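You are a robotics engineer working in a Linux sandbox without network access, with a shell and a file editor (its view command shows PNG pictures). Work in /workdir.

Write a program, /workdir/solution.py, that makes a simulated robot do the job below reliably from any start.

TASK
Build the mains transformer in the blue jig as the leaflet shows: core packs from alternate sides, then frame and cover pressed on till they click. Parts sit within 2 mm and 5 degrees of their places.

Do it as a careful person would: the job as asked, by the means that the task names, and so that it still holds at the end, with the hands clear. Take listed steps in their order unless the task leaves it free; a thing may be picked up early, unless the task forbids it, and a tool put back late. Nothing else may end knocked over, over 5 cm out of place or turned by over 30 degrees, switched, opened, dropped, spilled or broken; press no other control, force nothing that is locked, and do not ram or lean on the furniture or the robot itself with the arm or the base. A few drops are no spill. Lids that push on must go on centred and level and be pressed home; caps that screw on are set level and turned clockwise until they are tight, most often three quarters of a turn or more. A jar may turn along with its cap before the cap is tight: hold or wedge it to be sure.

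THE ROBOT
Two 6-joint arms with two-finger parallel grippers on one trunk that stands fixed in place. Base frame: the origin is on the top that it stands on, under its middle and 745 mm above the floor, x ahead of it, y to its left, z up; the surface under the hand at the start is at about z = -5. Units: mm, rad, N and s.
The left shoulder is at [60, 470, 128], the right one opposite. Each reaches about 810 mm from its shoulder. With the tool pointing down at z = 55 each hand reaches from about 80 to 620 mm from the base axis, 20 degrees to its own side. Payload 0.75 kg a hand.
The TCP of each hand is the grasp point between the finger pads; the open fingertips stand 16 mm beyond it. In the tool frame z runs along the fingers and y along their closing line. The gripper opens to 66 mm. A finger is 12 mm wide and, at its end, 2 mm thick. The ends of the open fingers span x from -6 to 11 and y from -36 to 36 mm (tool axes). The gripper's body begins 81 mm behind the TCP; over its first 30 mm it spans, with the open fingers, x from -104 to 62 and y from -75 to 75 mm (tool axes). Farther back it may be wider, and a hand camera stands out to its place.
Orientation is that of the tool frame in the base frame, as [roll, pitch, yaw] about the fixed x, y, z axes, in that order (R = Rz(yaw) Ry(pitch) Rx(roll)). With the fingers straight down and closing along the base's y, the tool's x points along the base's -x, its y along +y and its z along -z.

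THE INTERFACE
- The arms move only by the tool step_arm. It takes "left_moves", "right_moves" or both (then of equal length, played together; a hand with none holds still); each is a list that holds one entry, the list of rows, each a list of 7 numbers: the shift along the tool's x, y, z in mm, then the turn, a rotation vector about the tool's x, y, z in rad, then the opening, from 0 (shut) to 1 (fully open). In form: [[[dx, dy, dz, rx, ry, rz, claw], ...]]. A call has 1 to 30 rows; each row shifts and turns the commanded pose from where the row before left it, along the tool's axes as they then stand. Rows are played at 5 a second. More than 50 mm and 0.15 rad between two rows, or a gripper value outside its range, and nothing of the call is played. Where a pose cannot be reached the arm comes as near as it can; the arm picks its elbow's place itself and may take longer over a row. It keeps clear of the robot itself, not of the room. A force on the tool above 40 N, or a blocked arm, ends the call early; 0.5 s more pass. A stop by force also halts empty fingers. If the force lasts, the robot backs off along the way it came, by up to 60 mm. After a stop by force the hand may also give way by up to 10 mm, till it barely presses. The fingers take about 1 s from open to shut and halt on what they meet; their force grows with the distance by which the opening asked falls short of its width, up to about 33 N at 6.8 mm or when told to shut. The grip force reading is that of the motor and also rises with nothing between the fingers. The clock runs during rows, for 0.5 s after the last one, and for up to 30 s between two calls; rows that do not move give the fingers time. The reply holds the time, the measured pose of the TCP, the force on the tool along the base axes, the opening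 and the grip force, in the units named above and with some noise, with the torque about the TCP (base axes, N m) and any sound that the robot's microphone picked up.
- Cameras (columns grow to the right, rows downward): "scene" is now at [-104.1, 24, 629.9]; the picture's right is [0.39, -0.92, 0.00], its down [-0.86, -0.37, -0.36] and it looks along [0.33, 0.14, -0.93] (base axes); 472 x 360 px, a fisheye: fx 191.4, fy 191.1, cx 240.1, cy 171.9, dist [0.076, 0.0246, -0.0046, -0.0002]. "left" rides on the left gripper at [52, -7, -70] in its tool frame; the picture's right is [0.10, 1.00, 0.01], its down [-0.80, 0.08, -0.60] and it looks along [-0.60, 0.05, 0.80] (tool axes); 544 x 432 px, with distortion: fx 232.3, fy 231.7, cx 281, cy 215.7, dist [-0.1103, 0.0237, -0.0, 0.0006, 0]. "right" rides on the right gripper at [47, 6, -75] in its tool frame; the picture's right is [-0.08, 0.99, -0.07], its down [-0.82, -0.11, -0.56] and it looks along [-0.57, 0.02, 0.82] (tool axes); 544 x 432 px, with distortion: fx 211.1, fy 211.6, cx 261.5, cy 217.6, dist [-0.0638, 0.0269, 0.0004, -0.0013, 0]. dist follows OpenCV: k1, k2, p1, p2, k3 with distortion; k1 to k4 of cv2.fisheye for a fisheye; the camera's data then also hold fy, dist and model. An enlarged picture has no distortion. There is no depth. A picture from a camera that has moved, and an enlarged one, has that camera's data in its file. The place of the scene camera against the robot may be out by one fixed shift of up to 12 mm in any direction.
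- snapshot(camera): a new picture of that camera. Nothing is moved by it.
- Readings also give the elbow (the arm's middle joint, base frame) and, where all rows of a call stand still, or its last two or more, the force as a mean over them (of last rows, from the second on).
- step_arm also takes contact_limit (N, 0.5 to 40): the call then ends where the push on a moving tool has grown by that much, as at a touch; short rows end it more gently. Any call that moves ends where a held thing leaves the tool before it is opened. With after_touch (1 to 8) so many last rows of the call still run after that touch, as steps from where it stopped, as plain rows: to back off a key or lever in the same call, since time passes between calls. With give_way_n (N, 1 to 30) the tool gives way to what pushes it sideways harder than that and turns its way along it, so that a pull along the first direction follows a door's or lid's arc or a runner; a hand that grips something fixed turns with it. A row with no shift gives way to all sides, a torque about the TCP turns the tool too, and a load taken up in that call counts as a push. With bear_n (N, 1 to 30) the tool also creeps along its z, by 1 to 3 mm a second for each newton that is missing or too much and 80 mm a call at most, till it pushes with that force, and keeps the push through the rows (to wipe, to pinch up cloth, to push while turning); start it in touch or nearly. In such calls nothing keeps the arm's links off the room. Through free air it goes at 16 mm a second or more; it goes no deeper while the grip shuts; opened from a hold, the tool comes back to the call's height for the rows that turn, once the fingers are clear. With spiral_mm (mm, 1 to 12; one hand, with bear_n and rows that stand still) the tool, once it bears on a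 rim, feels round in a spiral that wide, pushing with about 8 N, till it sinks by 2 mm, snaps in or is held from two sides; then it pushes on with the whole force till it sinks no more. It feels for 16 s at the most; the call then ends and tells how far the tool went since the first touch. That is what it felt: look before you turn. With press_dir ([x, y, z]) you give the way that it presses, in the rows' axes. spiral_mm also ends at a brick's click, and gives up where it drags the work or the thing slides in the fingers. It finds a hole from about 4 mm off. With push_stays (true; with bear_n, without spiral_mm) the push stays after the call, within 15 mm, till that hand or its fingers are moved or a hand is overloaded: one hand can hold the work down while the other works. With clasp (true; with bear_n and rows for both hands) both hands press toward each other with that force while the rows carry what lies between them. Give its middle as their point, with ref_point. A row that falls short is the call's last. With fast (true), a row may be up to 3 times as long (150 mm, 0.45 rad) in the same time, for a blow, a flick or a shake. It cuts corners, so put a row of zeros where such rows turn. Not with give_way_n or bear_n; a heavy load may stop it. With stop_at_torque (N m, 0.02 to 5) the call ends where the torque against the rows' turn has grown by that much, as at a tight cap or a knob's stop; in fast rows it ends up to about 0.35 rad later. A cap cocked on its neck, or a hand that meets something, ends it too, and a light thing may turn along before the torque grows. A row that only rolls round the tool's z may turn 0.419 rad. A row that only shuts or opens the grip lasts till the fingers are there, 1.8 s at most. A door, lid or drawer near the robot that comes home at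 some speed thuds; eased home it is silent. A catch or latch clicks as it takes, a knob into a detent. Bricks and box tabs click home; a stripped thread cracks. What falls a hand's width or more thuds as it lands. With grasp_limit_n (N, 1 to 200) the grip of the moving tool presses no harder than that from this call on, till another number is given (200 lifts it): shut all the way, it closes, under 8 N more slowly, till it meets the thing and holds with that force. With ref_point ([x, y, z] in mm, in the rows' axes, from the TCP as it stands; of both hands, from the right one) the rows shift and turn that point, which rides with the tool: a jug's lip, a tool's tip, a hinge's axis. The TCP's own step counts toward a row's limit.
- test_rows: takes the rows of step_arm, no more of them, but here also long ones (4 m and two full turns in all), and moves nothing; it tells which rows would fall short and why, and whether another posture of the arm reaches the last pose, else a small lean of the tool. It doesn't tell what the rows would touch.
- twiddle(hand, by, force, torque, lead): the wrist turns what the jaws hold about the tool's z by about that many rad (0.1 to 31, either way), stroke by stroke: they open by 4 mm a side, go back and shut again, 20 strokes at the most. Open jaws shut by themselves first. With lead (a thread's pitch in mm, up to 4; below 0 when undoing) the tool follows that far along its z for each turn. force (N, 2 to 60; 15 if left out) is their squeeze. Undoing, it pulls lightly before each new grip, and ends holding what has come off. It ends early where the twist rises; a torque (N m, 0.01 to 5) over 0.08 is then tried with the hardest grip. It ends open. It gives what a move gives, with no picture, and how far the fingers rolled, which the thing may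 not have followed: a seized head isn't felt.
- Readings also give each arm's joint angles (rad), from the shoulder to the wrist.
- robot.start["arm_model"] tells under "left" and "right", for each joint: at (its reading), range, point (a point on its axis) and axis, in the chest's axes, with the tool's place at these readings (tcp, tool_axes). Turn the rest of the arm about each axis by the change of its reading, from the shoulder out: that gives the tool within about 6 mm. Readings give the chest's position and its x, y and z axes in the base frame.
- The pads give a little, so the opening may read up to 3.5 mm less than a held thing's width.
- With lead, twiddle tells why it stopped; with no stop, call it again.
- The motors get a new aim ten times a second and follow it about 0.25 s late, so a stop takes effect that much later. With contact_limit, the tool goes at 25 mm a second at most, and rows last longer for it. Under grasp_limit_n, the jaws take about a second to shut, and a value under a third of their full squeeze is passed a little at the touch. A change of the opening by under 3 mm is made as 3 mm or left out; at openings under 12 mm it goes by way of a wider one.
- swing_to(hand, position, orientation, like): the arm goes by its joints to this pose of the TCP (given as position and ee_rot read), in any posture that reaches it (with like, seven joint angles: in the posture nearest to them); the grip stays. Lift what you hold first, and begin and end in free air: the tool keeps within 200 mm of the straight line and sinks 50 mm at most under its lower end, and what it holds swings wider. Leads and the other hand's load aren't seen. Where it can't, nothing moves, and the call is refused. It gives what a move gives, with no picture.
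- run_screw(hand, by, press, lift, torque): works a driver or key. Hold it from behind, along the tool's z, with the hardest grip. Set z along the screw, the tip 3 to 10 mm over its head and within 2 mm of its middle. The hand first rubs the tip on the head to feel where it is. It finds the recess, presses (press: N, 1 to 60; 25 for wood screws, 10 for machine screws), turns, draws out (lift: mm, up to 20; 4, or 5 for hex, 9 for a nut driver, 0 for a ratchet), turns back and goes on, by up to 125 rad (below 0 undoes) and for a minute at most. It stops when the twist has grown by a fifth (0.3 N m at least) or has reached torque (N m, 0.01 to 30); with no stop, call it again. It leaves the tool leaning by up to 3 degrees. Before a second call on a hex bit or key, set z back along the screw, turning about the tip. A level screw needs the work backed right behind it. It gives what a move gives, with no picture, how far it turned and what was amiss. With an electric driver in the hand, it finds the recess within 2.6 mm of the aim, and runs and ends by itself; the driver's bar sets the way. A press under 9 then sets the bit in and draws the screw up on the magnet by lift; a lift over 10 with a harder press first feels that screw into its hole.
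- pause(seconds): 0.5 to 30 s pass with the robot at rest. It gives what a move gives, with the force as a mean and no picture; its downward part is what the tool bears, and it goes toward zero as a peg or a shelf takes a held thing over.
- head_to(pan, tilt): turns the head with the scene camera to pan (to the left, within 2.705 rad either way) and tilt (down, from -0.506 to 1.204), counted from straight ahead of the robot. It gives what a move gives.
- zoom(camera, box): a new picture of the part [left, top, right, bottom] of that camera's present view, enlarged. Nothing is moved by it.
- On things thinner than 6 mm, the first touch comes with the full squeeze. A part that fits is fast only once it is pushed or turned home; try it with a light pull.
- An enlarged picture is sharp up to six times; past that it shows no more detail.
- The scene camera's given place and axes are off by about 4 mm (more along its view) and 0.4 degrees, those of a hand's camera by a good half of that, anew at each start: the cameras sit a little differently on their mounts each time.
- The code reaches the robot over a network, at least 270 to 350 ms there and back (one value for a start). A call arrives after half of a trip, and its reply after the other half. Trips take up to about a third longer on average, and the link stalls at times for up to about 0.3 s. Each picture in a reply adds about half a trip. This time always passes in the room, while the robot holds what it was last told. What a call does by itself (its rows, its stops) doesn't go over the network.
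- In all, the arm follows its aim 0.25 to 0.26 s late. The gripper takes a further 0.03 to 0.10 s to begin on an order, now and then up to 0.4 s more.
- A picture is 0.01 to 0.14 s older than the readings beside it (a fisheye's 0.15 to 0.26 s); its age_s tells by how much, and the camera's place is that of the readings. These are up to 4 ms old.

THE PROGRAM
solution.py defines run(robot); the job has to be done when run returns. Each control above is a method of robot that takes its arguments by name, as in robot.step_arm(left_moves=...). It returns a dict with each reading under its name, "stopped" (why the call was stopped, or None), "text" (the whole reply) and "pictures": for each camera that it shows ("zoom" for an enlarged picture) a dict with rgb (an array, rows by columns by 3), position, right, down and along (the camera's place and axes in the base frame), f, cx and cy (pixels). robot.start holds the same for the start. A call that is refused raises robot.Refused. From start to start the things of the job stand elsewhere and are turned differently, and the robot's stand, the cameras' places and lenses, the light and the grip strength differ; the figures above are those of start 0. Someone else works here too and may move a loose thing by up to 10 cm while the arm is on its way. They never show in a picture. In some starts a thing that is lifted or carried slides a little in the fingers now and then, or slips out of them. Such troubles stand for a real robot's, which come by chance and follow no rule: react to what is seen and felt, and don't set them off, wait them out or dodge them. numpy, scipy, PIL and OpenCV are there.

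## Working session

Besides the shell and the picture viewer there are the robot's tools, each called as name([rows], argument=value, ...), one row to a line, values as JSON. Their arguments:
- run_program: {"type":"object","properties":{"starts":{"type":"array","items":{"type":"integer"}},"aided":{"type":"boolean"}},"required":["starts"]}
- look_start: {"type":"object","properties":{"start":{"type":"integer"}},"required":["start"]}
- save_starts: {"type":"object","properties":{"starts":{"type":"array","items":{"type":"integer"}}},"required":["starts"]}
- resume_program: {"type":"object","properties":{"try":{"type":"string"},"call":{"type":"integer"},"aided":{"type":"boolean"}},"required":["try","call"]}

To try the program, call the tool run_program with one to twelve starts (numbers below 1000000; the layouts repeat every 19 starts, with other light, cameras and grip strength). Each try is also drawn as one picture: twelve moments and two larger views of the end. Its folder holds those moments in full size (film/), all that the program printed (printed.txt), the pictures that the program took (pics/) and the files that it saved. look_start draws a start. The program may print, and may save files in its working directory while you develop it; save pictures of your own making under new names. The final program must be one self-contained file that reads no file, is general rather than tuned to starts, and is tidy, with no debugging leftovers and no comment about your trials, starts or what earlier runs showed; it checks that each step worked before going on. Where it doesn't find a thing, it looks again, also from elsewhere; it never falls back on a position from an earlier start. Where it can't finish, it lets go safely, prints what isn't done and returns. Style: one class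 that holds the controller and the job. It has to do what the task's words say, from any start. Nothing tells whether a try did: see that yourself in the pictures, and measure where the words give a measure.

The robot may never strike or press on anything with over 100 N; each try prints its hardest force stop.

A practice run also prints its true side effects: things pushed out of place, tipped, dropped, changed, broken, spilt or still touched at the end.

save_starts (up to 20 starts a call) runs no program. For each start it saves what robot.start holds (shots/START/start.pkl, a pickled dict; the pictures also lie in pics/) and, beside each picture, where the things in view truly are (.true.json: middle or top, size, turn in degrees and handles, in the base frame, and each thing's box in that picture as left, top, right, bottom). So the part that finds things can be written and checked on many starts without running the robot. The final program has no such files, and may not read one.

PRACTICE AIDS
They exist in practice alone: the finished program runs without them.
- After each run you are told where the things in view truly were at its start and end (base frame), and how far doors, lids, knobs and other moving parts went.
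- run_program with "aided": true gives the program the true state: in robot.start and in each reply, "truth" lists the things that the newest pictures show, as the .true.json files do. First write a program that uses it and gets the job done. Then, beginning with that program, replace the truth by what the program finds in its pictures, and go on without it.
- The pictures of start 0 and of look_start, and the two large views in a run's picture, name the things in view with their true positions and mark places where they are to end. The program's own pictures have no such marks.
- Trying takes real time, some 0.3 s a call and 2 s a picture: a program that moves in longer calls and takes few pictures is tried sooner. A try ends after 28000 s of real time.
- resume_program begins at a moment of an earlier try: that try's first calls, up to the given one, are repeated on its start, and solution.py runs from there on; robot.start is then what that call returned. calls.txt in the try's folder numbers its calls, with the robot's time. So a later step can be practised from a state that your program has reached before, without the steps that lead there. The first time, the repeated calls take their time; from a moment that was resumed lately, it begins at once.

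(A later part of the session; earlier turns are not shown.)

```bash
cd /workdir && sed -n 1,300p src/h_job.py
```

```text
    # ---- choosing a grasp

    def grips(self, shape, any_way=False):
        """Costs and tool poses, in the part's frame, of the ways to hold it in the jig."""
        (yaws, spots), pitches = GRIPS[shape.name], PITCHES
        if any_way:
            yaws = [(yaw, 0.7 * all((yaw - usual) % 180 for usual, _ in yaws))
                    for yaw in range(0, 360, 90)]
            spots, pitches = [(0, spots[0][1], 0)], np.arange(-31, 32) * 0.1
        for (yaw, dear), (x, z, off), pitch in itertools.product(yaws, spots, pitches):
            yield dear + off, tips_at(flat(x * self.scale, 0, z * self.scale, yaw * DEG), pitch)

    def width(self, shape, grip):
        return WIDTHS[shape.name][np.abs(grip[:2, 1]).argmax()] * self.scale

    def site(self, step):
        """A part's place on the jig; the later parts follow the coil's play in its pocket."""
        place = frame(step.pose[:3, :3], step.pose[:3, 3] * self.scale)
        if step.shape is COIL:
            return place
        coil = self.built[0].pose
        play = np.clip(apply(coil, (0, 0, 45))[:2], -0.7, 0.7)
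        return flat(*play, 0, yaw_of(coil)) @ place

    def entry(self, step):
        return self.site(step) @ frame(at=np.multiply(ENTRY[step.shape.name], self.scale))

    def arrival(self, step):
        return self.entry(step) @ shift(*ARRIVAL[step.shape.name])

    def strain(self, *tools):
        """How awkward these tool poses are; infinite if one of them cannot be taken."""
        room, lean = np.inf, lean_of(tools[0])
        for tool in tools:
            room = min(room, self.room_at(tool)) if lean < MOST_LEAN else 0
            if room < 3:
                return np.inf
        q = self.joints_for(tools[0])
        return (2 * max(0, abs(q[5]) - 2.6) + 2 * max(0, 1.0 - q[2]) + 0.5 * lean + 1.5 * lean ** 2
                + 0.04 * max(0, 20 - room) + 0.1 * max(0, 10 - room))

    def pick_cost(self, part, grip, index=None):
        """How awkward it is to take a part with this grip, between its neighbours."""
        pick, width = part.pose @ grip, self.width(part.shape, grip)
        cost = self.strain(pick, pick @ shift(z=-HOVER))
        if cost == np.inf:
            return cost
        points = apply(pick, np.r_[finger_backs(width), finger_backs(min(FULL_OPENING, width + 14))])
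        raised = corners(part)[:, 2].min() > self.table() + REST / 2
        room = min(points[:, 2].min() + 3 - self.table(), *(
            clearance(body, points).min()
            for k, body in enumerate([*self.loose, *self.assembly(), self.jig, *self.fixtures])
            if k != index and not (raised and is_rest(body.shape))))
        return cost + 0.4 * max(0, 5 - room) + 4 * (room < 0)

    def each_arm(self):
        """Lets each arm be the working one in turn, for planning; gives the cost of the change."""
        working = self.arm
        for self.arm in self.arms:
            yield 0.2 * (self.arm is not working)
        self.arm = working

    def plans(self, step, parts):
        """The ways to take one of these loose parts straight to its place."""
        poses = [self.jig.pose @ pose(step) for pose in (self.site, self.entry, self.arrival)]
        turned = [(index, rocked(part, (0, 0, angle))) for index, part in parts
                  for angle in (0, np.pi)[:1 if part.shape is E_PACK else 2]
                  if up_of(part)[2] > 0 and not leans(part)]
        plans = []
        for change in self.each_arm():
            for cost, grip in self.grips(step.shape):
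                cost += change + self.strain(*(pose @ grip for pose in poses))
                plans += [Plan(cost + self.pick_cost(part, grip, k), self.arm, k, part, grip)
                          for k, part in turned if cost < np.inf]
        return cheapest(plans)

    def relays(self, step, parts):
        """The ways to take one of these parts and set it down where it lies better."""
        holds = []
        for change in self.each_arm():
            holds += [Plan(cost + change + self.pick_cost(part, grip, index), self.arm, index, part,
                           grip) for cost, grip in self.grips(step.shape, True)
                      for index, part in parts]
        return self.with_berths(step, cheapest(holds))

    def clear_spots(self, part):
        """Spots on the table that have been seen empty, first those between a part and the jig."""
        near = 0.7 * self.jig.pose[:3, 3] + 0.3 * middle(part)
        return sorted((spot for spot in self.free_spots if all(
            clearance(body, spot + (0, 0, 5)) > 55 for body in self.things() + self.fixtures)),
            key=lambda spot: norm(spot - near))

    def with_berths(self, step, holds):
        """Adds to ways of holding a part where to set it down: upright, if the hand can."""
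        plans = []
        for face in sorted(FACES, key=tilt_of):
            fitting = sorted((hold for hold in holds if lean_of(face @ hold.grip) < MOST_LEAN),
                             key=lambda hold: hold.cost + 2 * lean_of(face @ hold.grip) ** 2)[:12]
            for spot in self.clear_spots(fitting[0].part)[:16] if fitting else []:
                for yaw in np.arange(0, 360, 45) * DEG:
                    berth = set_on(Body(step.shape, turn(z=yaw) @ face, self.scale), spot)
                    ways = cheapest([hold._replace(cost=hold.cost + self.pick_cost(berth, hold.grip))
                                     for _ in self.each_arm() for hold in fitting
                                     if hold.arm is self.arm])
                    onward = [4.0]
                    if ways and face is FACES[0]:
                        onward = [plan.cost for plan in self.plans(step, [(None, berth)])]
                    plans += [way._replace(cost=way.cost + more + 2, berth=berth)
                              for way, more in zip(ways, onward[:1])]
                if len(plans) > 8:
                    break
            if plans:
                break
        return cheapest(plans)

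    # ---- taking a part

    def inspect(self, index):
        """Measures a loose part and its neighbours from above; False if it isn't there."""
        tilt = 0.003 + 0.08 * leans(self.loose[index])
        self.forget(PART_SLOTS, (7, 7, 6, tilt, tilt, 0.04))
        near = [k for k, b in enumerate(self.loose)
                if k != index and overlap(b, self.loose[index], 25) and not is_rest(b.shape)]
        part = self.locate(self.loose[index], PART_SLOTS, [self.loose[k] for k in near])
        if part is None:
            return False
        self.loose[index] = part
        for k in near:
            other = self.loose[k]
            found = self.match(self.view, other, spread(5, 2.5, 0.005, 0.04))
            if found.support > 0.7:
                self.loose[k] = found.body
        if part.shape is I_PACK or (part.shape is COIL and not up_of(part)[2]):
            same, other = (self.match(self.view, body, spread(1.5, 1, tilt, 0.01))
                           for body in (part, lookalike(part)))
            if other.support > same.support + 0.05:
                self.loose[index] = other.body
        return True

    def grasp(self, index, grip):
        """Takes a part that has just been measured from above; False if it has gone.

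        A grasp that fails is not tried again in the same way.
        """
        part = self.loose[index]
        width = self.width(part.shape, grip)
        clear = TIP[2] + 6 - apply(inv(part.pose @ grip), corners(part))[:, 2].min()
        self.arm.refused.append(self.joints_for(part.pose @ grip))
        self.set_claw(width + 14)
        self.glide(part.pose @ grip @ shift(z=-clear - 2), 6.0)
        part = self.locate(part, PART_SLOTS)
        if part is None:
            return False
        self.loose[index], pick = part, part.pose @ grip
        self.settle(pick @ shift(z=-clear), 1.5, 3.0)
        self.glide(pick, 2.5)
        self.settle(pick, 1.0, 0.8)
        relative, around = inv(self.tool()) @ part.pose, norm(self.miss(pick)[:3]) < 3
        if around:
            self.set_claw(0)
        DBG.say('closed', self.opening(), width, self.reading[self.arm.hand + '_grip_force'], self.miss(pick)[:3])  # dbg
        if not around or abs(self.opening() + 1 - width) > 4:
            raise RuntimeError(f"the fingers did not close on the {part.shape.name}")
        del self.loose[index], self.arm.refused[-1]
        self.grip = grip
        self.held = placed(part, nudged(inv(grip), gap(inv(grip), relative) * (1, 0, 1, 0, 1, 0)))
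        if part.shape is E_PACK and overlap(part, self.assembly()[0]):
            self.glide(part.pose @ shift(-30) @ grip)
        self.rise(18)
        return True

    def holding(self):
        return self.held and abs(self.opening() + 1 - self.width(self.held.shape, self.grip)) < 5

    def check_held(self, play=0.2):
        """Measures how the part sits in the fingers, where it may have slid down or turned."""
        self.steady()
        self.held = self.held._replace(scale=self.scale)
        part, tool = self.in_hand(), self.tool()
        if not self.holding():
            raise RuntimeError(f"the {part.shape.name} slipped out of the fingers")
        view, axes, fits = self.hand_view(corners(part), 12), np.eye(7), []
        if len(outline(view, part, self.in_the_way(part))[0]) < 40:
            return
        axes[:6, :6] = np.kron(np.eye(2), tool[:3, :3])
        for aside, pitch in ((play, 0.025), (4, 0.18)):
            doubt = np.diag(np.square([aside, play / 2, aside, 0.01, pitch, 0.01, 0]))
            found = self.match(view, part, axes @ doubt @ axes.T + spread(0, 3, 0, 0), tool[:3, 1])
            fits.append(found._replace(support=found.support - 0.06 * len(fits)))
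            if found.support > 0.8:
                break
        found = max(fits, key=lambda found: found.support)
        grip = inv(found.body.pose) @ tool
        slid = gap(self.grip @ frame(at=TIP), grip @ frame(at=TIP))
        credible = found.support > 0.4 and norm(slid[:3]) < 14
        if credible:
            self.held = placed(part, inv(grip))
        if not credible or norm(slid[3:]) > 0.25:
            self.chances = 0
            raise RuntimeError(f"the {part.shape.name} has shifted in the fingers")

    def obstructs(self, part):
        """Whether a loose part lies on the jig or on another part."""
        return overlap(part, self.jig, -5) or any(
            overlap(part, other, -5) and middle(part)[2] > middle(other)[2] + 3
            for other in self.loose if not is_rest(other.shape))

    def fetch(self, step):
        """Tries to get a part for this step into a hand."""
        if not self.parts(step.shape):
            self.look_for(step.shape, self.first_seen.get(step.shape.name, self.jig.pose[:3, 3]))
        parts = self.parts(step.shape)
        if not parts:
            raise LookupError(f"no {step.shape.name} can be found")
        parts = [(index, part) for index, part in parts if self.obstructs(part)] or parts
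        plans = self.plans(step, parts)
        if not plans or plans[0].cost > 4:
            plans = cheapest(plans + self.relays(step, parts))
        if not plans:
            self.distrust(parts[0][0])
            raise RuntimeError(f"no hand can take the {step.shape.name}")
        cost, arm, index, part, grip, berth = plans[0]
        DBG.say('plan', cost, arm.hand, part.pose[:3, 3], grip[:3, 0], len(plans), berth and berth.pose[:3, 3])  # dbg
        self.loose[index] = part
        self.use(arm)
        self.set_claw(FULL_OPENING)
        self.travel(part.pose @ grip @ shift(z=-HOVER))
        before, there = self.pick_cost(part, grip, index), self.inspect(index)
        if there and self.pick_cost(self.loose[index], grip, index) > before + 1.5:
            return
        if there and self.grasp(index, grip):
            self.chances = 0 if berth else 2
            self.check_held(0.8)
        else:
            self.rise(50)
            self.distrust(index)

    def distrust(self, index):
        """Looks anew for a part that doesn't seem to be where it was seen."""
        self.phantoms.append(self.loose.pop(index))
        self.look_for(self.phantoms[-1].shape, middle(self.phantoms[-1]))

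    def release(self):
        """Opens the fingers where the hand stands, without strain in the arm."""
        self.held = None
        self.play([self.joints()])
        self.set_claw(self.opening() + 14)

    def set_down(self, berth):
        """Lowers the held part onto the table."""
        self.lower(inv(self.jig.pose) @ shift(z=-10) @ berth.pose, 0.6)
        part = levelled(self.in_hand())
        self.loose.append(set_on(part, (*middle(part)[:2], self.table())))
        self.release()
        self.rise(40)

    def lay_aside(self, step):
        """Sets the held part down where it can be taken afresh."""
        hold = Plan(0, self.arm, None, self.in_hand(), inv(self.held.pose))
        plans = self.with_berths(step, [hold])
        if not plans:
            raise LookupError(f"there is no place to set the {step.shape.name} down")
        DBG.say('berth', plans[0].cost, middle(plans[0].berth), up_of(plans[0].berth))  # dbg
        self.travel(shift(z=20) @ plans[0].berth.pose @ inv(self.held.pose))
        self.set_down(plans[0].berth)

    # ---- putting a part in its place

    def aim(self, place):
        """The tool pose that brings the held part to a place on the jig."""
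        return self.jig.pose @ place @ inv(self.held.pose)

    def off(self, place):
        """How far the held part is from a place on the jig, along the place's axes."""
        return gap(frame(), inv(self.jig.pose @ place) @ self.in_hand().pose)

    def watch(self):
        """Measures the jig and the held part from where the hand is."""
        if self.held:
            self.check_held()
        for _ in range(2):
            if self.locate(self.jig, JIG_SLOTS):
                return
            self.forget(JIG_SLOTS, (5, 5, 3, 0, 0, 0.03), 0.7)
        raise RuntimeError("the jig was not seen")

    def lower(self, place, hardest, close=0.8):
        """Lowers the held part bit by bit, pushing harder (N) where it sticks.

        Tells whether it has come close (mm) to the height of its place.
        """
        force = 0.0
        while force <= hardest:
            height = -self.miss(self.aim(place))[2]
            DBG.say('lower', force, self.off(place) * DBG.U, self.reading[self.arm.hand + '_force'])  # dbg
            if height < close:
                return True
            if force:
                self.trim(self.aim(shift(z=height - 1) @ place), 0.4, 2, (0, 0, -force))
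            else:
```

```bash
cd /workdir && sed -n 300,580p src/h_job.py
```

```text
            else:
                self.glide(self.aim(shift(z=max(height - 5, close - 1.8)) @ place), 2.0)
            sunk = height + self.miss(self.aim(place))[2]
            force = 0.0 if sunk > (1.5 if force else 3) else 1.3 * force + 0.25
        return False

    def slide(self, place):
        """Slides the held pack towards the coil, easing it sideways where it catches."""
        ahead, force = (self.jig.pose @ place)[:3, 0], 0.0
        while force <= 3:
            short = -self.off(place)[0]
            DBG.say('slide', force, self.off(place) * DBG.U, self.reading[self.arm.hand + '_force'])  # dbg
            if short < 0.6:
                return True
            if force:
                self.trim(self.aim(place @ shift(min(1 - short, 0))), 0.4, 1,
                          force * ahead - (0, 0, 0.3))
            else:
                self.glide(self.aim(place @ shift(min(8 - short, 0), 0, 0.5)), 2.0)
            gained = short + self.off(place)[0]
            force = 0.0 if gained > (2 if force else 4) else 1.2 * force + 0.2
        return False

    def press(self):
        """Presses down harder and harder until it clicks."""
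        q = self.joints()
        for force in np.arange(4, 40, 2.0):
            if self.clicked or norm(self.reading[self.arm.hand + "_force"]) > 33:
                break
            self.play([q] * 2, (0, 0, -force))
            DBG.say('press', force, self.reading[self.arm.hand + '_force'], gap(forward(self.arm.shoulder, q), self.read()) * DBG.U)  # dbg
        self.play([self.joints()] * 2)

    def insert(self, step):
        """Brings the held part from its entry to its place; tells whether it got there."""
        place = self.site(step)
        if step.shape.name in CLICKING:
            if self.lower(place, 6, 2.5):
                self.press()
            return self.clicked
        for _ in range(3):
            arrived = self.slide(place) if is_pack(step.shape) else self.lower(place, 3)
            if arrived:
                self.settle(self.aim(place), 0.7, 1.0, (0, 0, -0.3), 6)
            self.watch()
            DBG.say('seen', self.off(place) * DBG.U)  # dbg
            off = np.abs(self.off(place)[:3]).max()
            if off < 1.2 or not arrived:
                break
        return off < 2.5

    def put(self, step):
        """Puts the held part in its place on the jig."""
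        self.clicked, self.chances = False, self.chances - 1
        self.travel(self.aim(self.arrival(step)))
        self.watch()
        self.settle(self.aim(self.entry(step)), 2, 2)
        self.watch()
        self.settle(self.aim(self.entry(step)), 0.5, 1.2)
        self.way_out = self.aim(self.entry(step))
        if step.shape is E_PACK:
            self.settle(self.aim(self.entry(step) @ shift(z=-2)), 0.5, 0.7, (0, 0, -0.1))
        self.jammed = not self.insert(step)
        if self.jammed:
            raise RuntimeError(f"the {step.shape.name} would not go home")
        self.leave_in_jig()

    def leave_in_jig(self):
        self.built.append(moved(self.in_hand(), inv(self.jig.pose)))
        self.way_out, self.clicked = None, False
        self.release()
        self.rise(22)

    # ---- checking the work

    def measure(self, k):
        """Measures where a part sits on the jig; gives how far that is from its place."""
        part = self.assembly()[k]
        view = self.hand_view(corners(part), 14)
        for doubt, least in ((spread(1.0, 0.6, 0.008, 0.03), 0.6), (spread(5, 2, 0.03, 0.1), 0.75)):
            found = self.match(view, part, doubt)
            if found.support > least:
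                self.built[k] = moved(found.body, inv(self.jig.pose))
                DBG.say('RESULT', k, part.shape.name, gap(frame(), inv(self.site(STEPS[k])) @ self.built[k].pose) * DBG.U)  # dbg
                return gap(frame(), inv(self.site(STEPS[k])) @ self.built[k].pose)
        return np.full(6, np.inf)

    def pinch(self, spot):
        """Closes the fingers on the core at a spot of the jig, which squares what they meet.

        Gives the width that they felt.
        """
        plans = []
        for change in self.each_arm():
            for yaw, pitch in itertools.product((0, np.pi), PITCHES):
                grip = tips_at(spot @ turn(z=yaw), pitch)
                cost = self.strain(self.jig.pose @ grip, shift(z=40) @ self.jig.pose @ grip)
                turning = norm(self.joints_for(self.jig.pose @ grip) - self.joints())
                plans.append(Plan(cost + change + 0.02 * turning, self.arm, None, None, grip))
        if not cheapest(plans):
            return 0.0
        plan = cheapest(plans)[0]
        self.use(plan.arm)
        self.set_claw(FULL_OPENING)
        above = max(corners(part)[:, 2].max() for part in self.built[1:]) - spot[2, 3]
        self.travel(shift(z=above + 20) @ self.jig.pose @ plan.grip)
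        self.watch()
        self.settle(shift(z=above + 7) @ self.jig.pose @ plan.grip, 1.5, 3)
        self.settle(self.jig.pose @ plan.grip, 0.7, 1.2)
        self.set_claw(0)
        DBG.say('pinched', self.opening() / self.scale, self.miss(self.jig.pose @ plan.grip)[:3])  # dbg
        width = (self.opening() + 1) / self.scale
        self.release()
        self.rise(above + 20)
        self.watch()
        return width

    def close_layer(self, k):
        """Squeezes the I pack of this step against its E pack; tells whether both were felt."""
        spot = self.site(STEPS[k]) @ flat(18 * self.scale, 0, 2.5, np.pi / 2)
        return abs(self.pinch(spot) - 45) < 1.5

    def square(self, k):
        """Squares the layer that this I pack completes; tells whether it sits well."""
        felt = False
        for left in range(4, -1, -1):
            self.measure(0)
            e_off, i_off = self.measure(k - 1), self.measure(k)
            seen = np.inf not in (e_off[0], i_off[0])
            if left and (min(e_off[0], i_off[0]) < -0.8 if seen else not felt):
                felt = self.close_layer(k)
                if not (felt or seen):
                    break
            elif left and 1.0 < abs(i_off[1]) < np.inf:
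                self.pinch(self.site(STEPS[k]) @ shift(4.5 * self.scale, 0, 2.5))
            else:
                break
        return (np.abs([e_off, i_off]) < TOLERANCE).all() if seen else felt

    def check(self, step):
        """Looks whether the part that has just been put sits as it should."""
        k = len(self.built) - 1
        self.watch()
        if step.shape is I_PACK:
            good = self.square(k)
        else:
            if step.shape is not COVER and k:
                self.measure(0)
            slack = np.multiply(TOLERANCE, 2 if step.shape is E_PACK else 1)
            good = (np.abs(self.measure(k)) < slack).all()
        DBG.truth('', self.jig.pose[:3, 3])  # dbg
        if not good and step.shape.name in CLICKING:
            print(f"The {step.shape.name} has clicked, but was not seen in its place.")
        elif not good:
            self.loose.append(moved(self.built.pop(), self.jig.pose))
            raise RuntimeError(f"the {step.shape.name} does not sit in its place")

    # ---- after a mishap

    def free_hand(self):
        """Gets the hand clear of the work after a mishap."""
        if self.held and self.clicked:
            self.leave_in_jig()
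        way_out, self.way_out = self.way_out, None
        if self.held and not self.holding():
            self.lost, self.held = self.in_hand(), None
        if not self.held:
            self.set_claw(self.opening() + 14)
        elif way_out is not None:
            self.glide(way_out)
        if self.tool()[2, 3] < self.table() + 150:
            self.rise(45 if self.arm.adrift or not self.held else 25)
        if self.arm.adrift:
            self.reset_command()

    def recover(self):
        """Looks anew at a part that has been dropped, and at what it may have fallen on."""
        self.free_hand()
        if self.lost:
            spot = np.r_[middle(self.lost)[:2], self.table()]
            self.loose = [part for part in self.loose
                          if part.shape is not self.lost.shape or norm(middle(part) - spot) > 60]
            self.look_for(self.lost.shape, spot, LEANING)
        self.lost, self.troubled = None, False

    def stand_down(self):
        """Sets down what is still held, on a clear spot if it can, and parks the arm."""
        failures = (RuntimeError, LookupError, self.robot.Refused)
        with contextlib.suppress(*failures):
            self.free_hand()
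            if self.held:
                self.lay_aside(STEPS[self.checked])
        with contextlib.suppress(*failures):
            if self.held:
                self.set_down(set_on(self.in_hand(), (*middle(self.in_hand())[:2], self.table())))
            self.park()

    # ---- the job

    def fold_arms(self):
        for self.arm in self.arms:
            q = self.joints()
            self.play(self.along([q, np.r_[q[0], PARKED[1:5], q[5]], PARKED], 27))
            self.reset_command()

    def calibrate(self):
        """Calibrates both arms on the jig, which also shows the scene camera's error."""
        sights = 0
        for arm in self.arms:
            self.use(arm)
            sights += self.calibrate_arm()
        if not sights:
            raise RuntimeError("no hand camera has seen the jig")
        error = self.jig.pose[:3, 3] - self.scene_jig
        self.scene_fix = shift(*error[:2])
        self.fixtures[-1] = moved(self.fixtures[-1], frame(at=error))
        DBG.checkpoint(self, 'calibrated')  # dbg

    def advance(self):
        """Works on the leaflet's next step; False if that is not done yet."""
        step = STEPS[self.checked]
        DBG.checkpoint(self, step.shape.name)  # dbg
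        if len(self.built) == self.checked and not self.held:
            if self.jammed and step.shape is FRAME:
                self.jammed = False
                for k in range(self.checked - 1, 0, -2):
                    self.close_layer(k)
            self.fetch(step)
        if self.held and self.chances:
            DBG.checkpoint(self, 'held')  # dbg
            self.put(step)
        elif self.held:
            self.lay_aside(step)
        if len(self.built) == self.checked:
            return False
        self.check(step)
        self.checked += 1
        return True

    def persist(self, attempt, tries=4):
        """Repeats an attempt until it is through, and sorts things out after each mishap."""
        for _ in range(tries):
            try:
                if self.troubled:
                    self.recover()
                if attempt() is not False:
                    return
            except (RuntimeError, self.robot.Refused) as mishap:
                print(f"Mishap in step {self.checked + 1}: {mishap}.")
                self.troubled = True
                DBG.say('MISHAP', mishap); DBG.checkpoint(self, 'mishap')  # dbg
        raise LookupError("too many tries have failed")

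    def build(self):
        try:
            for stage in (self.fold_arms, self.find_jig, self.find_leaflet, self.calibrate,
                          self.find_parts):
                if DBG.restore(self): break  # dbg
                self.persist(stage)
            self.overview(0.0)  # dbg
            while self.checked < len(STEPS):
                self.persist(self.advance, 16)
            DBG.checkpoint(self, 'done')  # dbg
            self.persist(self.park)
            print("The transformer is built; the frame and the cover have clicked.")
        except LookupError as reason:
            self.stand_down()
            undone = ", ".join(step.shape.name for step in STEPS[self.checked:])
            print(f"Stopped, as {reason}.  Not done: {undone or 'parking the arms'}.")


def run(robot):
    robot = DBG.wrap(robot, globals())  # dbg
    TransformerBuilder(robot).build()
```

```bash
cd /workdir && cat src/g_look.py; cat lg.py; cat dev/x4.py; cat exp.py; cat resume.txt
```

```text
    # ---- looking with a hand camera

    def zoom(self, camera, lens, points):
        """An enlarged picture that covers points given in the camera's frame."""
        uv, size = project(lens, points), np.array(lens["rgb"].shape[1::-1])
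        low, high = np.clip(uv.min(0), 0, size - 60), np.clip(uv.max(0), 60, size)
        centre, half = (low + high) / 2, np.maximum((high - low) / 2, 30)
        box = np.r_[np.maximum(centre - half, 0), np.minimum(centre + half, size)]
        return self.robot.zoom(camera=camera, box=box.astype(int).tolist())["pictures"]["zoom"]

    def camera(self):
        return self.tool() @ self.arm.mount_fix @ self.arm.mount

    def hand_view(self, points, margin):
        local = apply(inv(self.camera()), points)[:, None] + block(both(margin), both(margin), [0])
        picture = self.zoom(self.arm.hand, self.arm.lens, local.reshape(-1, 3))
        return make_view(picture, self.tool() @ self.arm.mount_fix @ inv(self.read())
                         @ camera_pose(picture))

    def in_hand(self):
        return moved(self.held, self.tool())

    def in_the_way(self, body):
        """What may hide parts of a body from the hand camera."""
        near = [b for b in self.things() + ([self.in_hand()] if self.held else [])
                if norm(middle(b) - middle(body)) < 170
                and (b.shape is not body.shape or norm(middle(b) - middle(body)) > 5)]
        return [Body(fingers_shape(self.opening()), self.tool()), *near]

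    def calibrate_camera(self):
        """Finds how the camera truly sits against the fingers."""
        view = self.hand_view([self.tool()[:3, 3]], 55)
        fingers = Body(fingers_shape(self.opening()), self.tool())
        guesses = [moved(fingers, frame(at=view.pose[:3, 2] * d)) for d in range(-8, 9, 2)]
        best = max((fit(view, guess, (), spread(3, 3, 0.004, 0.004), fingers.pose, 1.0)
                    for guess in sweep(view, guesses, (), 9, 3, 0.5, 1.0)),
                   key=lambda found: found.support)
        DBG.view('fingers', view, [best.body], (), best.support, gap(fingers.pose, best.body.pose))  # dbg
        if best.support > 0.5:
            self.arm.mount_fix = inv(best.body.pose) @ fingers.pose @ self.arm.mount_fix
            self.arm.calibrated = True

    def sensitivity(self, body, slots):
        """How the seen pose of a body departs from the believed one with each unknown."""
        q, tool, at = self.joints(), self.tool(), body.pose[:3, 3]
        joints = jacobian(self.arm.shoulder, q + self.arm.errors[:6], at) @ self.sag(q)
        axes = np.kron(np.eye(2), tool[:3, :3])
        axes[:3, 3:] = np.cross(tool[:3, :3].T, at - tool[:3, 3]).T
        rates = np.zeros((6, len(self.doubt)))
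        rates[:, self.arm.slots] = -np.c_[joints, axes, axes]
        rates[:3, SCALE_SLOT] = self.camera()[:3, 3] - at
        rates[:, slots] = np.eye(6)
        return rates

    def forget(self, slots, doubt, keep=0.0):
        """Lets what is known of some unknowns fade towards a given doubt."""
        self.doubt[slots] *= keep
        self.doubt[:, slots] *= keep
        self.doubt[slots, slots] += (1 - keep ** 2) * np.square(doubt)

    def learn(self, body, slots, found):
        """Updates the arms' errors, the scale, the jig and a body from a sight of it."""
        errors, scale, jig = [arm.errors for arm in self.arms], self.scale, self.jig
        seen, information = inv(self.camera()) @ found.body.pose, found.information[:6, :6]
        noise = spread(0.1, 0.1, 0.002, 0.002)[:6, :6]
        weight = np.linalg.solve(9 * np.eye(6) + information @ noise, information)
        change, now = np.zeros(len(self.doubt)), body

        def corrected(old, by):
            return Body(old.shape, nudged(old.pose, by), self.scale)

        for _ in range(3):
            rates = self.sensitivity(now, slots)
            gain = self.doubt @ rates.T @ np.linalg.solve(
                np.eye(6) + weight @ rates @ self.doubt @ rates.T, weight)
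            sighted = self.camera() @ frame(seen[:3, :3], seen[:3, 3] * self.scale / scale)
            change = gain @ (gap(now.pose, sighted) + rates @ change)
            for arm, before in zip(self.arms, errors):
                arm.errors = before + change[arm.slots]
            self.scale = scale * np.exp(change[SCALE_SLOT])
            self.jig, now = corrected(jig, change[JIG_SLOTS]), corrected(body, change[slots])
        self.doubt -= gain @ rates @ self.doubt
        self.doubt = (self.doubt + self.doubt.T) / 2
        return now

    def match(self, view, body, doubt, axis=(0, 0, 1)):
        """The best fit of a body that may be off by a doubt, turned mainly about one axis."""
        others, sight = self.in_the_way(body), middle(body) - view.pose[:3, 3]
        far, size = norm(sight), norm(body.shape.high - body.shape.low) / 2
        reach = 3 * np.sqrt(np.linalg.eigvalsh(doubt[:3, :3])[-1])
        cell = float(np.clip(reach / 12, 0.5, size / 30))

        def steps(limit, step):
            count = min(int(limit / step), 7)
            return np.arange(-count, count + 1) * max(step, limit / 7)

        turns = steps(3 * np.sqrt(axis @ doubt[3:6, 3:6] @ axis), 2 * cell / size)
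        depths = steps(2.5 * np.sqrt(sight @ doubt[:3, :3] @ sight) / far ** 2, 2.5 * cell / size)
        guesses = [moved(rocked(body, np.multiply(axis, angle)), frame(at=sight * share))
                   for angle in turns for share in depths]
        starts = [body]
        if reach > 2:
            starts += sweep(view, guesses, others, reach, 3, cell, 2 * cell)
        fits = [fit(view, start, others, doubt, body.pose, 2 * cell) for start in starts]

        def merit(seen):
            off = gap(body.pose, seen.pose)
            return likeness(view, seen, others) - 0.005 * off @ np.linalg.solve(doubt[:6, :6], off)

        best = max((f._replace(support=merit(f.body)) for f in fits), key=lambda f: f.support)
        DBG.view('match ' + body.shape.name, view, [best.body], others, best.support, gap(body.pose, best.body.pose), prior=body, doubt=doubt)  # dbg
        return best

    def locate(self, body, slots, also=()):
        """Looks at a body and learns from it; None if it isn't there."""
        self.steady()
        if not (self.arm.calibrated or self.held):
            self.calibrate_camera()
        travelled = norm(gap(self.arm.looked_from, self.read()) * [1, 1, 1, 150, 150, 150])
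        keep = np.exp(-(travelled + 3) / 150)
        self.forget(self.arm.slots[16:], ARM_DOUBT[16:], keep)
        self.arm.errors[16:] *= keep
        self.arm.looked_from = self.read()
        body = body._replace(scale=self.scale)
        rates, doubt = self.sensitivity(body, slots), spread(0.5, 0.5, 0.004, 0.006)
        doubt[:6, :6] += 1.5 * rates @ self.doubt @ rates.T
        margin = 6 + 2.5 * np.sqrt(np.diag(doubt)[:2].max())
        self.view = self.hand_view(np.concatenate([corners(b) for b in (body, *also)]), margin)
        found = self.match(self.view, body, doubt)
        if found.support < 0.55 or (body.shape is I_PACK and hue_share(
                self.view, found.body, self.in_the_way(body),
                table_colour(self.view.picture["rgb"])) < 0.25):
            return None
        return self.learn(body, slots, found)

    def viewpoints(self, point, heights, margin):
        """Joint angles with some room at which the camera sees a point between the fingers."""
        eye, poses = (self.arm.mount_fix @ self.arm.mount)[:3, 3], []
        for height, pitch, yaw in itertools.product(heights, (0, -0.3, 0.3), range(0, 360, 30)):
            pose = turn(z=yaw * DEG) @ DOWN @ turn(y=pitch)
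            sight = pose[:3, :3] @ ((20, 0, TIP[2]) - eye)
            pose = frame(at=point - apply(pose, eye)) @ pose
            poses.append(frame(at=sight * (self.table() + height - pose[2, 3]) / sight[2]) @ pose)
        return [self.joints_for(pose) for pose in poses if self.room_at(pose) > margin]

    def calibrate_arm(self):
        """Looks at the jig from several sides, which shows the errors of the arm's joints.

        Tells how often the jig was seen.
        """
        visited, sights = [], 0
        for heights, margin in (((190, 260), 45), ((130, 190), 25), ((120, 230), 20),
                                ((120,), 20)):
            poses = self.viewpoints(self.jig.pose[:3, 3], heights, margin)
            if not poses:
                continue
            q = max(poses, key=lambda q: min(
                (norm((q - v) * (2, 2, 2, 1, 2, 0.6)) for v in visited),
                default=-norm(q - self.joints())))
            visited.append(q)
            self.travel(q)
            sights += self.locate(self.jig, JIG_SLOTS) is not None
            DBG.say('cal', self.arm.hand, self.arm.errors[:10] * 1e3, self.scale, self.jig.pose[:3, 3], yaw_of(self.jig.pose) / DEG)  # dbg
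        return sights

    # ---- looking with the scene camera

    def overview(self, pan):
        self.note(self.robot.head_to(pan=float(pan), tilt=1.15))
        self.scene = self.robot.snapshot(camera="scene")["pictures"]["scene"]
        return self.scene

    def scene_view(self, point, half):
        """An enlarged view of the table about a point, past the camera's pole."""
        pan = np.clip(np.round(np.arctan2(point[1], point[0] + 30) / 0.75), -3, 3) * 0.75
        if abs(pan - self.reading["head pan, tilt"][0]) > 0.1:
            self.overview(pan)
        around = point + block((-half, 0, half), (-half, 0, half), [0])
        picture = self.zoom("scene", self.scene,
                            apply(inv(self.scene_fix @ camera_pose(self.scene)), around))
        return make_view(picture, self.scene_fix @ camera_pose(picture))

    def find_jig(self):
        for pan in (0.0, 1.5, -1.5, 0.75, -0.75, 2.25, -2.25):
            picture = self.overview(pan)
            _, tone = table_plan(picture, np.arange(-100, 400, 10), np.arange(-300, 300, 10), 0)
            for slab in blue_slabs(picture, np.median(tone, (0, 1)), 5):
                view = self.scene_view(slab[:3, 3], 140)
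                guesses = [Body(JIG, shift(z=20) @ slab @ turn(z=a * DEG), scale)
                           for a in range(-8, 9, 2) for scale in np.arange(0.88, 1.13, 0.03)]
                for guess in sweep(view, guesses, [POLE], 30, 3, 2):
                    found = fit(view, grounded(view, guess, -5), [POLE],
                                spread(20, 0.5, 0.003, 0.1, 0.05), reach=4)
                    DBG.view('scene jig', view, [found.body], [POLE], found.support)  # dbg
                    if found.support > 0.65:
                        pose = found.body.pose
                        self.jig = placed(found.body, flat(*pose[:3, 3], yaw_of(pose)))
                        self.scale, self.scene_jig = found.body.scale, pose[:3, 3]
                        return
        raise RuntimeError("the jig was not found")

    def find_leaflet(self):
        """Finds the leaflet, and lets the jig's x run from its reader's left to right."""
        found = []
        for pan in (2.25, 0.0, -2.25, 1.2, -1.2):
            found.append(match_leaflet(self.overview(pan), self.table(), self.jig.pose[:3, 3]))
            if found[-1][0] > 0.7:
                break
        score, leaflet = max(found, key=lambda item: item[0])
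        DBG.say('leaflet', score, leaflet.pose[:3, 3], yaw_of(leaflet.pose) / DEG)  # dbg
        if score < 0.5:
            raise RuntimeError("the leaflet was not found")
        self.fixtures.append(leaflet)
        if leaflet.pose[:3, 0] @ self.jig.pose[:3, 0] < 0:
            self.jig = placed(self.jig, self.jig.pose @ turn(z=np.pi))

    # ---- finding the parts

    def busy_spots(self, view, centre, white, fingers):
        """The spots of a tile that show something, their hues and what hides them."""
        for spot in centre + block(*[np.arange(-105, 106, 70)] * 2, [0]):
            points, others = spot + block(*[np.arange(-36, 37, 2)] * 2, [15]), []
            for body in (*self.fixtures, *fingers):
                hidden = hides(body, view.pose[:3, 3], points, 8)
                points, others = points[~hidden], others + [body] * bool(hidden.any())
            uv = pixels(view, points)
            uv = (uv[inside(view, uv)] / 2).astype(int)
            if len(uv) < 100:
                continue
            hue = hues(colours(view, points), white)
            if (edge_maps(view, 2)[:, uv[:, 1], uv[:, 0]].max(0) > 0.5).sum() >= 25:
                yield spot, hue, others + [b for b in self.things() if clearance(b, spot) < 80]
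            elif len(uv) > 1300 and hue["grey"].mean() > 0.97 and all(
                    norm(spot - known) > 50 for known in self.free_spots):
                self.free_spots.append(spot)

    def levels(self, spot, disorder):
        """The heights over the table at which a part may lie about a spot."""
        levels = [0]
        if disorder == LEANING and clearance(self.jig, spot) < 40:
            top = max((corners(part)[:, 2].max() for part in self.built), default=0)
            near = np.abs(spot - self.jig.pose[:3, 3])[:2].max() < 55
            levels += list(DECK + np.arange(-3, top * near, 20))
        return levels

    def scan(self, view, centre, shapes, disorder, fingers=()):
        """Rates where parts might lie in one tile of the table."""
        white, found = table_colour(view.picture["rgb"]), []
        for spot, hue, others in self.busy_spots(view, centre, white, fingers):
            for shape, level in itertools.product(shapes, self.levels(spot, disorder)):
                if hue[shape.hue].sum() < 15:
                    continue
                resting = is_pack(shape) and disorder < LEANING
                guesses = [set_on(Body(shape, pose, 1.0 if is_rest(shape) else self.scale),
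                                  spot + (0, 0, level + REST * resting))
                           for pose in attitudes(shape, disorder)]
                for score, body in search(view, guesses, 42, others, white, disorder == LEANING):
                    if resting and not on_rest(view, body, white):
                        body = grounded(view, body, spot[2])
                    found.append((score, body))
        DBG.view('scan', view, [b for s, b in found if s > 0.5], fingers, max([s for s, b in found], default=0), doubt=centre)  # dbg
        return found

    def missing(self):
        """The shapes of the things that still matter and whose places are not known."""
        shapes = RESTS + [step.shape for step in STEPS[len(self.built):]]
        for part in self.loose:
            del shapes[[shape.name for shape in shapes].index(part.shape.name)]
        return {shape.name: shape for shape in shapes}

    def can_lie(self, body):
        """Whether a body has room where it is and something to lie on."""
        parts = [part for part in self.loose if not is_rest(part.shape)]
        for part in [] if is_rest(body.shape) else parts:
            below = middle(body)[2] < corners(part)[:, 2].max()
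            if twins(body, part) or (below and overlap(body, part, -5)):
                return False
        if (any(collides(body, other) for other in self.things())
                or any(clearance(other, middle(body)) < 0 for other in self.fixtures)):
            return False
        sunk = moved(body, shift(z=-8))
        return corners(sunk)[:, 2].min() < self.table() + REST or any(
            collides(sunk, other) for other in self.things())

    def adopt(self, found, least):
        """Takes the best of what a scan has found for the missing things."""
        for score, body in sorted(found, key=lambda item: (item[1].shape is I_PACK, -item[0])):
            body = body if leans(body) else levelled(body)
            refuted = sum(b.shape is body.shape and overlap(body, b, -5) for b in self.phantoms)
            if (score > least + 0.1 * refuted and body.shape.name in self.missing()
                    and self.can_lie(body)):
                self.loose.append(body)
                self.first_seen.setdefault(body.shape.name, middle(body))
                DBG.say('found', body.shape.name, score, middle(body), yaw_of(body.pose) / DEG, body.pose[2, :3])  # dbg

    def tiles(self):
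        return sorted(block((-170, 110, 390), (-420, -140, 140, 420), [self.table()]),
                      key=lambda centre: np.arctan2(centre[1], centre[0] + 30))

    def survey(self, centres, shapes, disorder, least=0.5):
        """Looks tiles of the table over with the scene camera."""
        self.park()
        self.adopt([item for centre in centres for item in self.scan(
            self.scene_view(centre, 180), centre, shapes, disorder)], least)

    def scout(self, centre, shapes, disorder, least=0.65):
        """Looks one tile of the table over with a hand camera, each time from another side."""
        centre = np.array([*centre[:2], self.table()])
        for arm in sorted(self.arms, key=lambda arm: norm(arm.shoulder - centre)):
            self.use(arm)
            poses = self.viewpoints(centre, (150,), 20)
            if poses:
                break
        else:
            return
        self.scouted.append(min(poses, key=lambda q: norm(q - self.joints()) + 5 * sum(
            np.exp(-norm((q - before) * (5, 5, 5, 1, 1, 0.5))) for before in self.scouted)))
        self.set_claw(FULL_OPENING)
        self.travel(self.scouted[-1])
        view = self.hand_view(centre + block(both(110), both(110), [0]), 10)
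        fingers = [Body(fingers_shape(self.opening()), self.tool())]
        for shape in shapes:
            if shape.name in self.missing():
                self.adopt(self.scan(view, centre, [shape], disorder, fingers), least)

    def look_for(self, shape, last_seen, disorder=UPRIGHT):
        """Looks for a part around where it was last seen, and everywhere if there is no other."""
        near = np.array([*last_seen[:2], self.table()])
        close = [(self.scout, near, disorder, 0.75), (self.survey, [near], UPRIGHT, 0.8),
                 (self.scout, near, LEANING, 0.65), (self.scout, near, LEANING, 0.6)]
        grid = sorted(block(range(-200, 601, 160), range(-560, 561, 160), [self.table()]),
                      key=lambda centre: norm(centre - near))
        wide = [(self.survey, self.tiles(), LYING, 0.65)]
        wide += [(self.scout, centre, LEANING, 0.65) for centre in grid]
        for k, (look, where, how, least) in enumerate(close + wide):
            if shape.name not in self.missing() or (k >= len(close) and self.parts(shape)):
                return
            look(where, [shape], how, least)

    def parts(self, shape):
        """The loose parts of a shape, with their numbers."""
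        return [item for item in enumerate(self.loose) if item[1].shape is shape]

    def find_parts(self):
        """The scene camera finds the parts; a hand camera makes sure of the packs."""
        self.survey(self.tiles(), [COIL, FRAME, COVER, E_PACK, I_PACK], UPRIGHT)
        for pack, rest in zip((E_PACK, I_PACK), RESTS):
            spots = np.array([middle(part) for _, part in self.parts(pack)])
            self.loose = [part for part in self.loose if part.shape is not pack]
            for _ in range(2):
                if len(spots) and {pack.name, rest.name} & set(self.missing()):
                    centre = spots[norms(spots - spots[0]) < 140].mean(0)
                    self.scout(centre, [pack, rest], UPRIGHT, 0.6)
"""lg.py run start [from to] [regex]"""
import sys,re,glob
f=glob.glob(f'/workdir/runs/{int(sys.argv[1]):03d}_start{sys.argv[2]}/log.txt')[0]
a,b=(int(sys.argv[3]),int(sys.argv[4])) if len(sys.argv)>4 else (0,99999)
pat=sys.argv[5] if len(sys.argv)>5 else sys.argv[3] if len(sys.argv)==4 else '.'
for l in open(f):
    m=re.match(r'\[(\d+)\]',l)
    if m and a<=int(m[1])<=b and re.search(pat,l): print(re.sub(r'(\.\d)\d+(?=[^\[]*\])',r'\1',re.sub(' +',' ',l.strip()))[:330])
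def run(robot):
    import pickle
    robot = DBG.wrap(robot, globals())
    b = TransformerBuilder(robot); DBG.restore(b)
    L, R = b.arms
    def shot(tag, pts, bodies):
        v = b.hand_view(np.array(pts, float), 10); DBG.view(tag, v, bodies, (), 0)
    def probe(tool, to, tag):
        rows, pose = [], b.arm.command
        for k in range(30):
            g = frame(at=np.multiply(to, k)) @ tool
            s = inv(pose) @ g; rows.append([*s[:3, 3], *rotvec(s), b.arm.claw]); pose = g
        r = robot._r.test_rows(**{b.arm.hand + '_moves': [rows]}); DBG.say(tag, r['text'][:300].replace('\n', ' '))
    b.use(R); b.set_claw(66)
    for yaw in (0, 90):
        b.travel(flat(150, -120, 110, yaw * DEG + 0.3) @ DOWN)
        for z in (20, 50, 90):
            for dy in (0, 45):
                probe(flat(130, 0, z, (yaw + dy) * DEG) @ DOWN, (-3, 0, 0), f'yaw {yaw+dy} z {z}')
    b.travel(flat(0, -140, 55, 90 * DEG) @ DOWN @ turn(y=-0.3))
    shot('pole', block(both(70), [0], (0, 130)), [POLE])
    b.travel(flat(0, -190, 90, 90 * DEG) @ DOWN @ turn(y=-0.5))
    shot('pole', block(both(90), [0], (0, 220)), [POLE])
    b.travel(flat(300, -130, 100, 90 * DEG) @ DOWN @ turn(y=-0.5))
    for yaw in (0, -90, -180):
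        b.arm = L; b.set_claw(66); b.travel(flat(300, 110, 50, yaw * DEG) @ DOWN); t = b.tool(); DBG.say('tool', t.round(4).tolist())
        b.arm = R; shot('hand', apply(t, block(both(110), both(90), (20, -200))), [Body(fingers_shape(66), t)])
"""exp.py file : solution.py = sources + experiment"""
import sys,subprocess
subprocess.run(['python','/workdir/make.py'])
open('/workdir/solution.py','a').write('\n\n'+open(sys.argv[1]).read())
/workdir/runs/029_start1/ck/63.pkl
```

```bash
cd /workdir && cat make.py; ls dev; cat dev/dbg.py 2>/dev/null | head -150; ls runs/033_start21 | head -30
```

```text
import glob,sys,re
parts=[open(f).read().strip('\n') for f in sorted(glob.glob('/workdir/src/[a-z]_*.py'))]
s=''
for p in parts: s+=('' if not s else '\n\n' if p.startswith(' ') else '\n\n\n')+p
s+='\n'
if 'final' in sys.argv: s=''.join(l for l in s.splitlines(True) if not l.rstrip().endswith('# dbg'))
else: s=s.replace('import itertools\n','import itertools\nimport sys; sys.path.insert(0, "/workdir/dev"); import dbg as DBG\n',1)
compile(s,'solution.py','exec'); open('/workdir/solution.py','w').write(s); print(len(s.splitlines()),'lines')
M0.pkl
M19.pkl
W.pkl
__pycache__
ba.py
base.py
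cal1.py
cal2.py
cal3.py
cal4.py
creep.py
dbg.py
dims.py
e1.py
e2.py
fing.py
held1.py
held2.py
ident.py
jig.py
lib.py
loose1.py
mv.py
mv2.py
o1.txt
o2.txt
rob.py
scan2.py
scan3.py
shapes_param.py
sv.py
sv0.py
sv1.py
sv2.py
t.py
way1.py
x1.py
x2.py
x3.py
x4.py
"""debug hooks; lines that use them end with '# dbg' and are stripped from the final program"""
import numpy as np, cv2, pickle, os, time
np.set_printoptions(precision=2,suppress=True,linewidth=200)
U=np.array([1,1,1,57.3,57.3,57.3]); G={}; N=dict(call=0,view=0,t0=time.time()); TRUTH=[]
def fmt(a):
    if isinstance(a,(float,np.floating)): return f'{a:.3f}'
    return str(a)
def say(*a):
    with open('log.txt','a') as f: f.write(f'[{N["call"]}] '+' '.join(fmt(x) for x in a)+'\n')
class Wrap:
    def __init__(s,r):
        s._r=r; s.start=r.start; s.Refused=r.Refused
        if r.start.get('time',9)>1: s.start=dict(pickle.load(open('/workdir/shots/0/start.pkl','rb')),time=9)
    def __getattr__(s,k):
        f=getattr(s._r,k)
        def g(**kw):
            N['call']+=1; r=f(**kw)
            ex=[l for l in r['text'].split('\n') if not l.startswith(('time','left_','right_','chest','head','left joints','right joints','stops so far'))]
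            if ex and k not in('zoom','snapshot'): say('TXT',k,ex)
            if r.get('truth'): TRUTH[:]=r['truth'] if not isinstance(r['truth'],dict) else r['truth']['things']
            return r
        return g
def wrap(robot,g): G.update(g); return Wrap(robot)
def pack(b): return (b.shape.name if b.shape.name!='fingers' else ('fingers',2*(b.shape.high[1]-1.4-.405*70)),b.pose,b.scale)
def view(tag,v,bodies,others,score,off=None,prior=None,doubt=None,white=None):
    N['view']+=1; os.makedirs('v',exist_ok=True)
    say('V%d'%N['view'],tag,score,'' if off is None else off*[1,1,1,57.3,57.3,57.3])
    pic=dict(v.picture); pic['rgb']=cv2.imencode('.jpg',pic['rgb'],[cv2.IMWRITE_JPEG_QUALITY,96,cv2.IMWRITE_JPEG_SAMPLING_FACTOR,cv2.IMWRITE_JPEG_SAMPLING_FACTOR_444])[1]
    pickle.dump(dict(tag=tag,pic=pic,pose=v.pose,bodies=[pack(b) for b in bodies],others=[pack(b) for b in others],score=score,prior=prior and pack(prior),doubt=doubt,white=white,truth=list(TRUTH),call=N['call']),open('v/%d.pkl'%N['view'],'wb'))
def move(b,tag,q,q0,force=None):
    tag+="F" if force is not None and np.any(force) else ""
    e=G['gap'](b.true_links(q)[6],b.tool())
    with open('moves.txt','a') as f: f.write(f'{N["call"]} {tag} {b.arm.hand} {b.held.shape.name[:3].strip().replace(" ","") if b.held else "-"} '+' '.join(f'{x:.4f}' for x in np.r_[q,q0,b.joints(),b.arm.bias,e,b.reading[b.arm.hand+'_force']])+'\n')
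def truth(name,near):
    T=[t for t in TRUTH if name in t['name'] and np.linalg.norm(np.array(t['centre'][:2])-near[:2])<60]
    say('TRUE',' | '.join(f"{t['name'][:2]} {t['centre'][0]:.0f},{t['centre'][1]:.0f},{t['centre'][2]:.0f} y{t['yaw']:.0f} t{t['tilt']}" for t in T))
def _enc(x):
    if isinstance(x,G['Body']): return ('BODY',)+pack(x)
    if isinstance(x,list): return [_enc(y) for y in x]
    return x
def _dec(x):
    if isinstance(x,tuple) and len(x)==4 and isinstance(x[0],str) and x[0]=='BODY':
        S={s.name:s for s in [G[k] for k in 'JIG COIL E_PACK I_PACK FRAME COVER LEAFLET STAND'.split()]+[G['POLE'].shape]+G['RESTS']}
        return G['Body'](S[x[1]],x[2],x[3])
    if isinstance(x,list): return [_dec(y) for y in x]
    return x
def checkpoint(b,tag=''):
    d={k:_enc(v) for k,v in b.__dict__.items() if k not in('robot','view')}
    d['reading']={k:v for k,v in d['reading'].items() if k!='pictures'}
    os.makedirs('ck',exist_ok=True); pickle.dump(d,open('ck/%d.pkl'%N['call'],'wb')); say('CHECKPOINT',tag,'robot time',b.reading['time'],'real',time.time()-N['t0'])
def restore(b):
    if b.robot.start['time']<1: return False
    p=open('/workdir/resume.txt').read().strip()
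    b.__dict__.update({k:_dec(v) if k!='arms' else v for k,v in pickle.load(open(p,'rb')).items()}); N['call']=int(os.path.basename(p)[:-4]); return True
calls.txt
ck
film
film.png
log.txt
moves.txt
pics
printed.txt
solution.py
v
```

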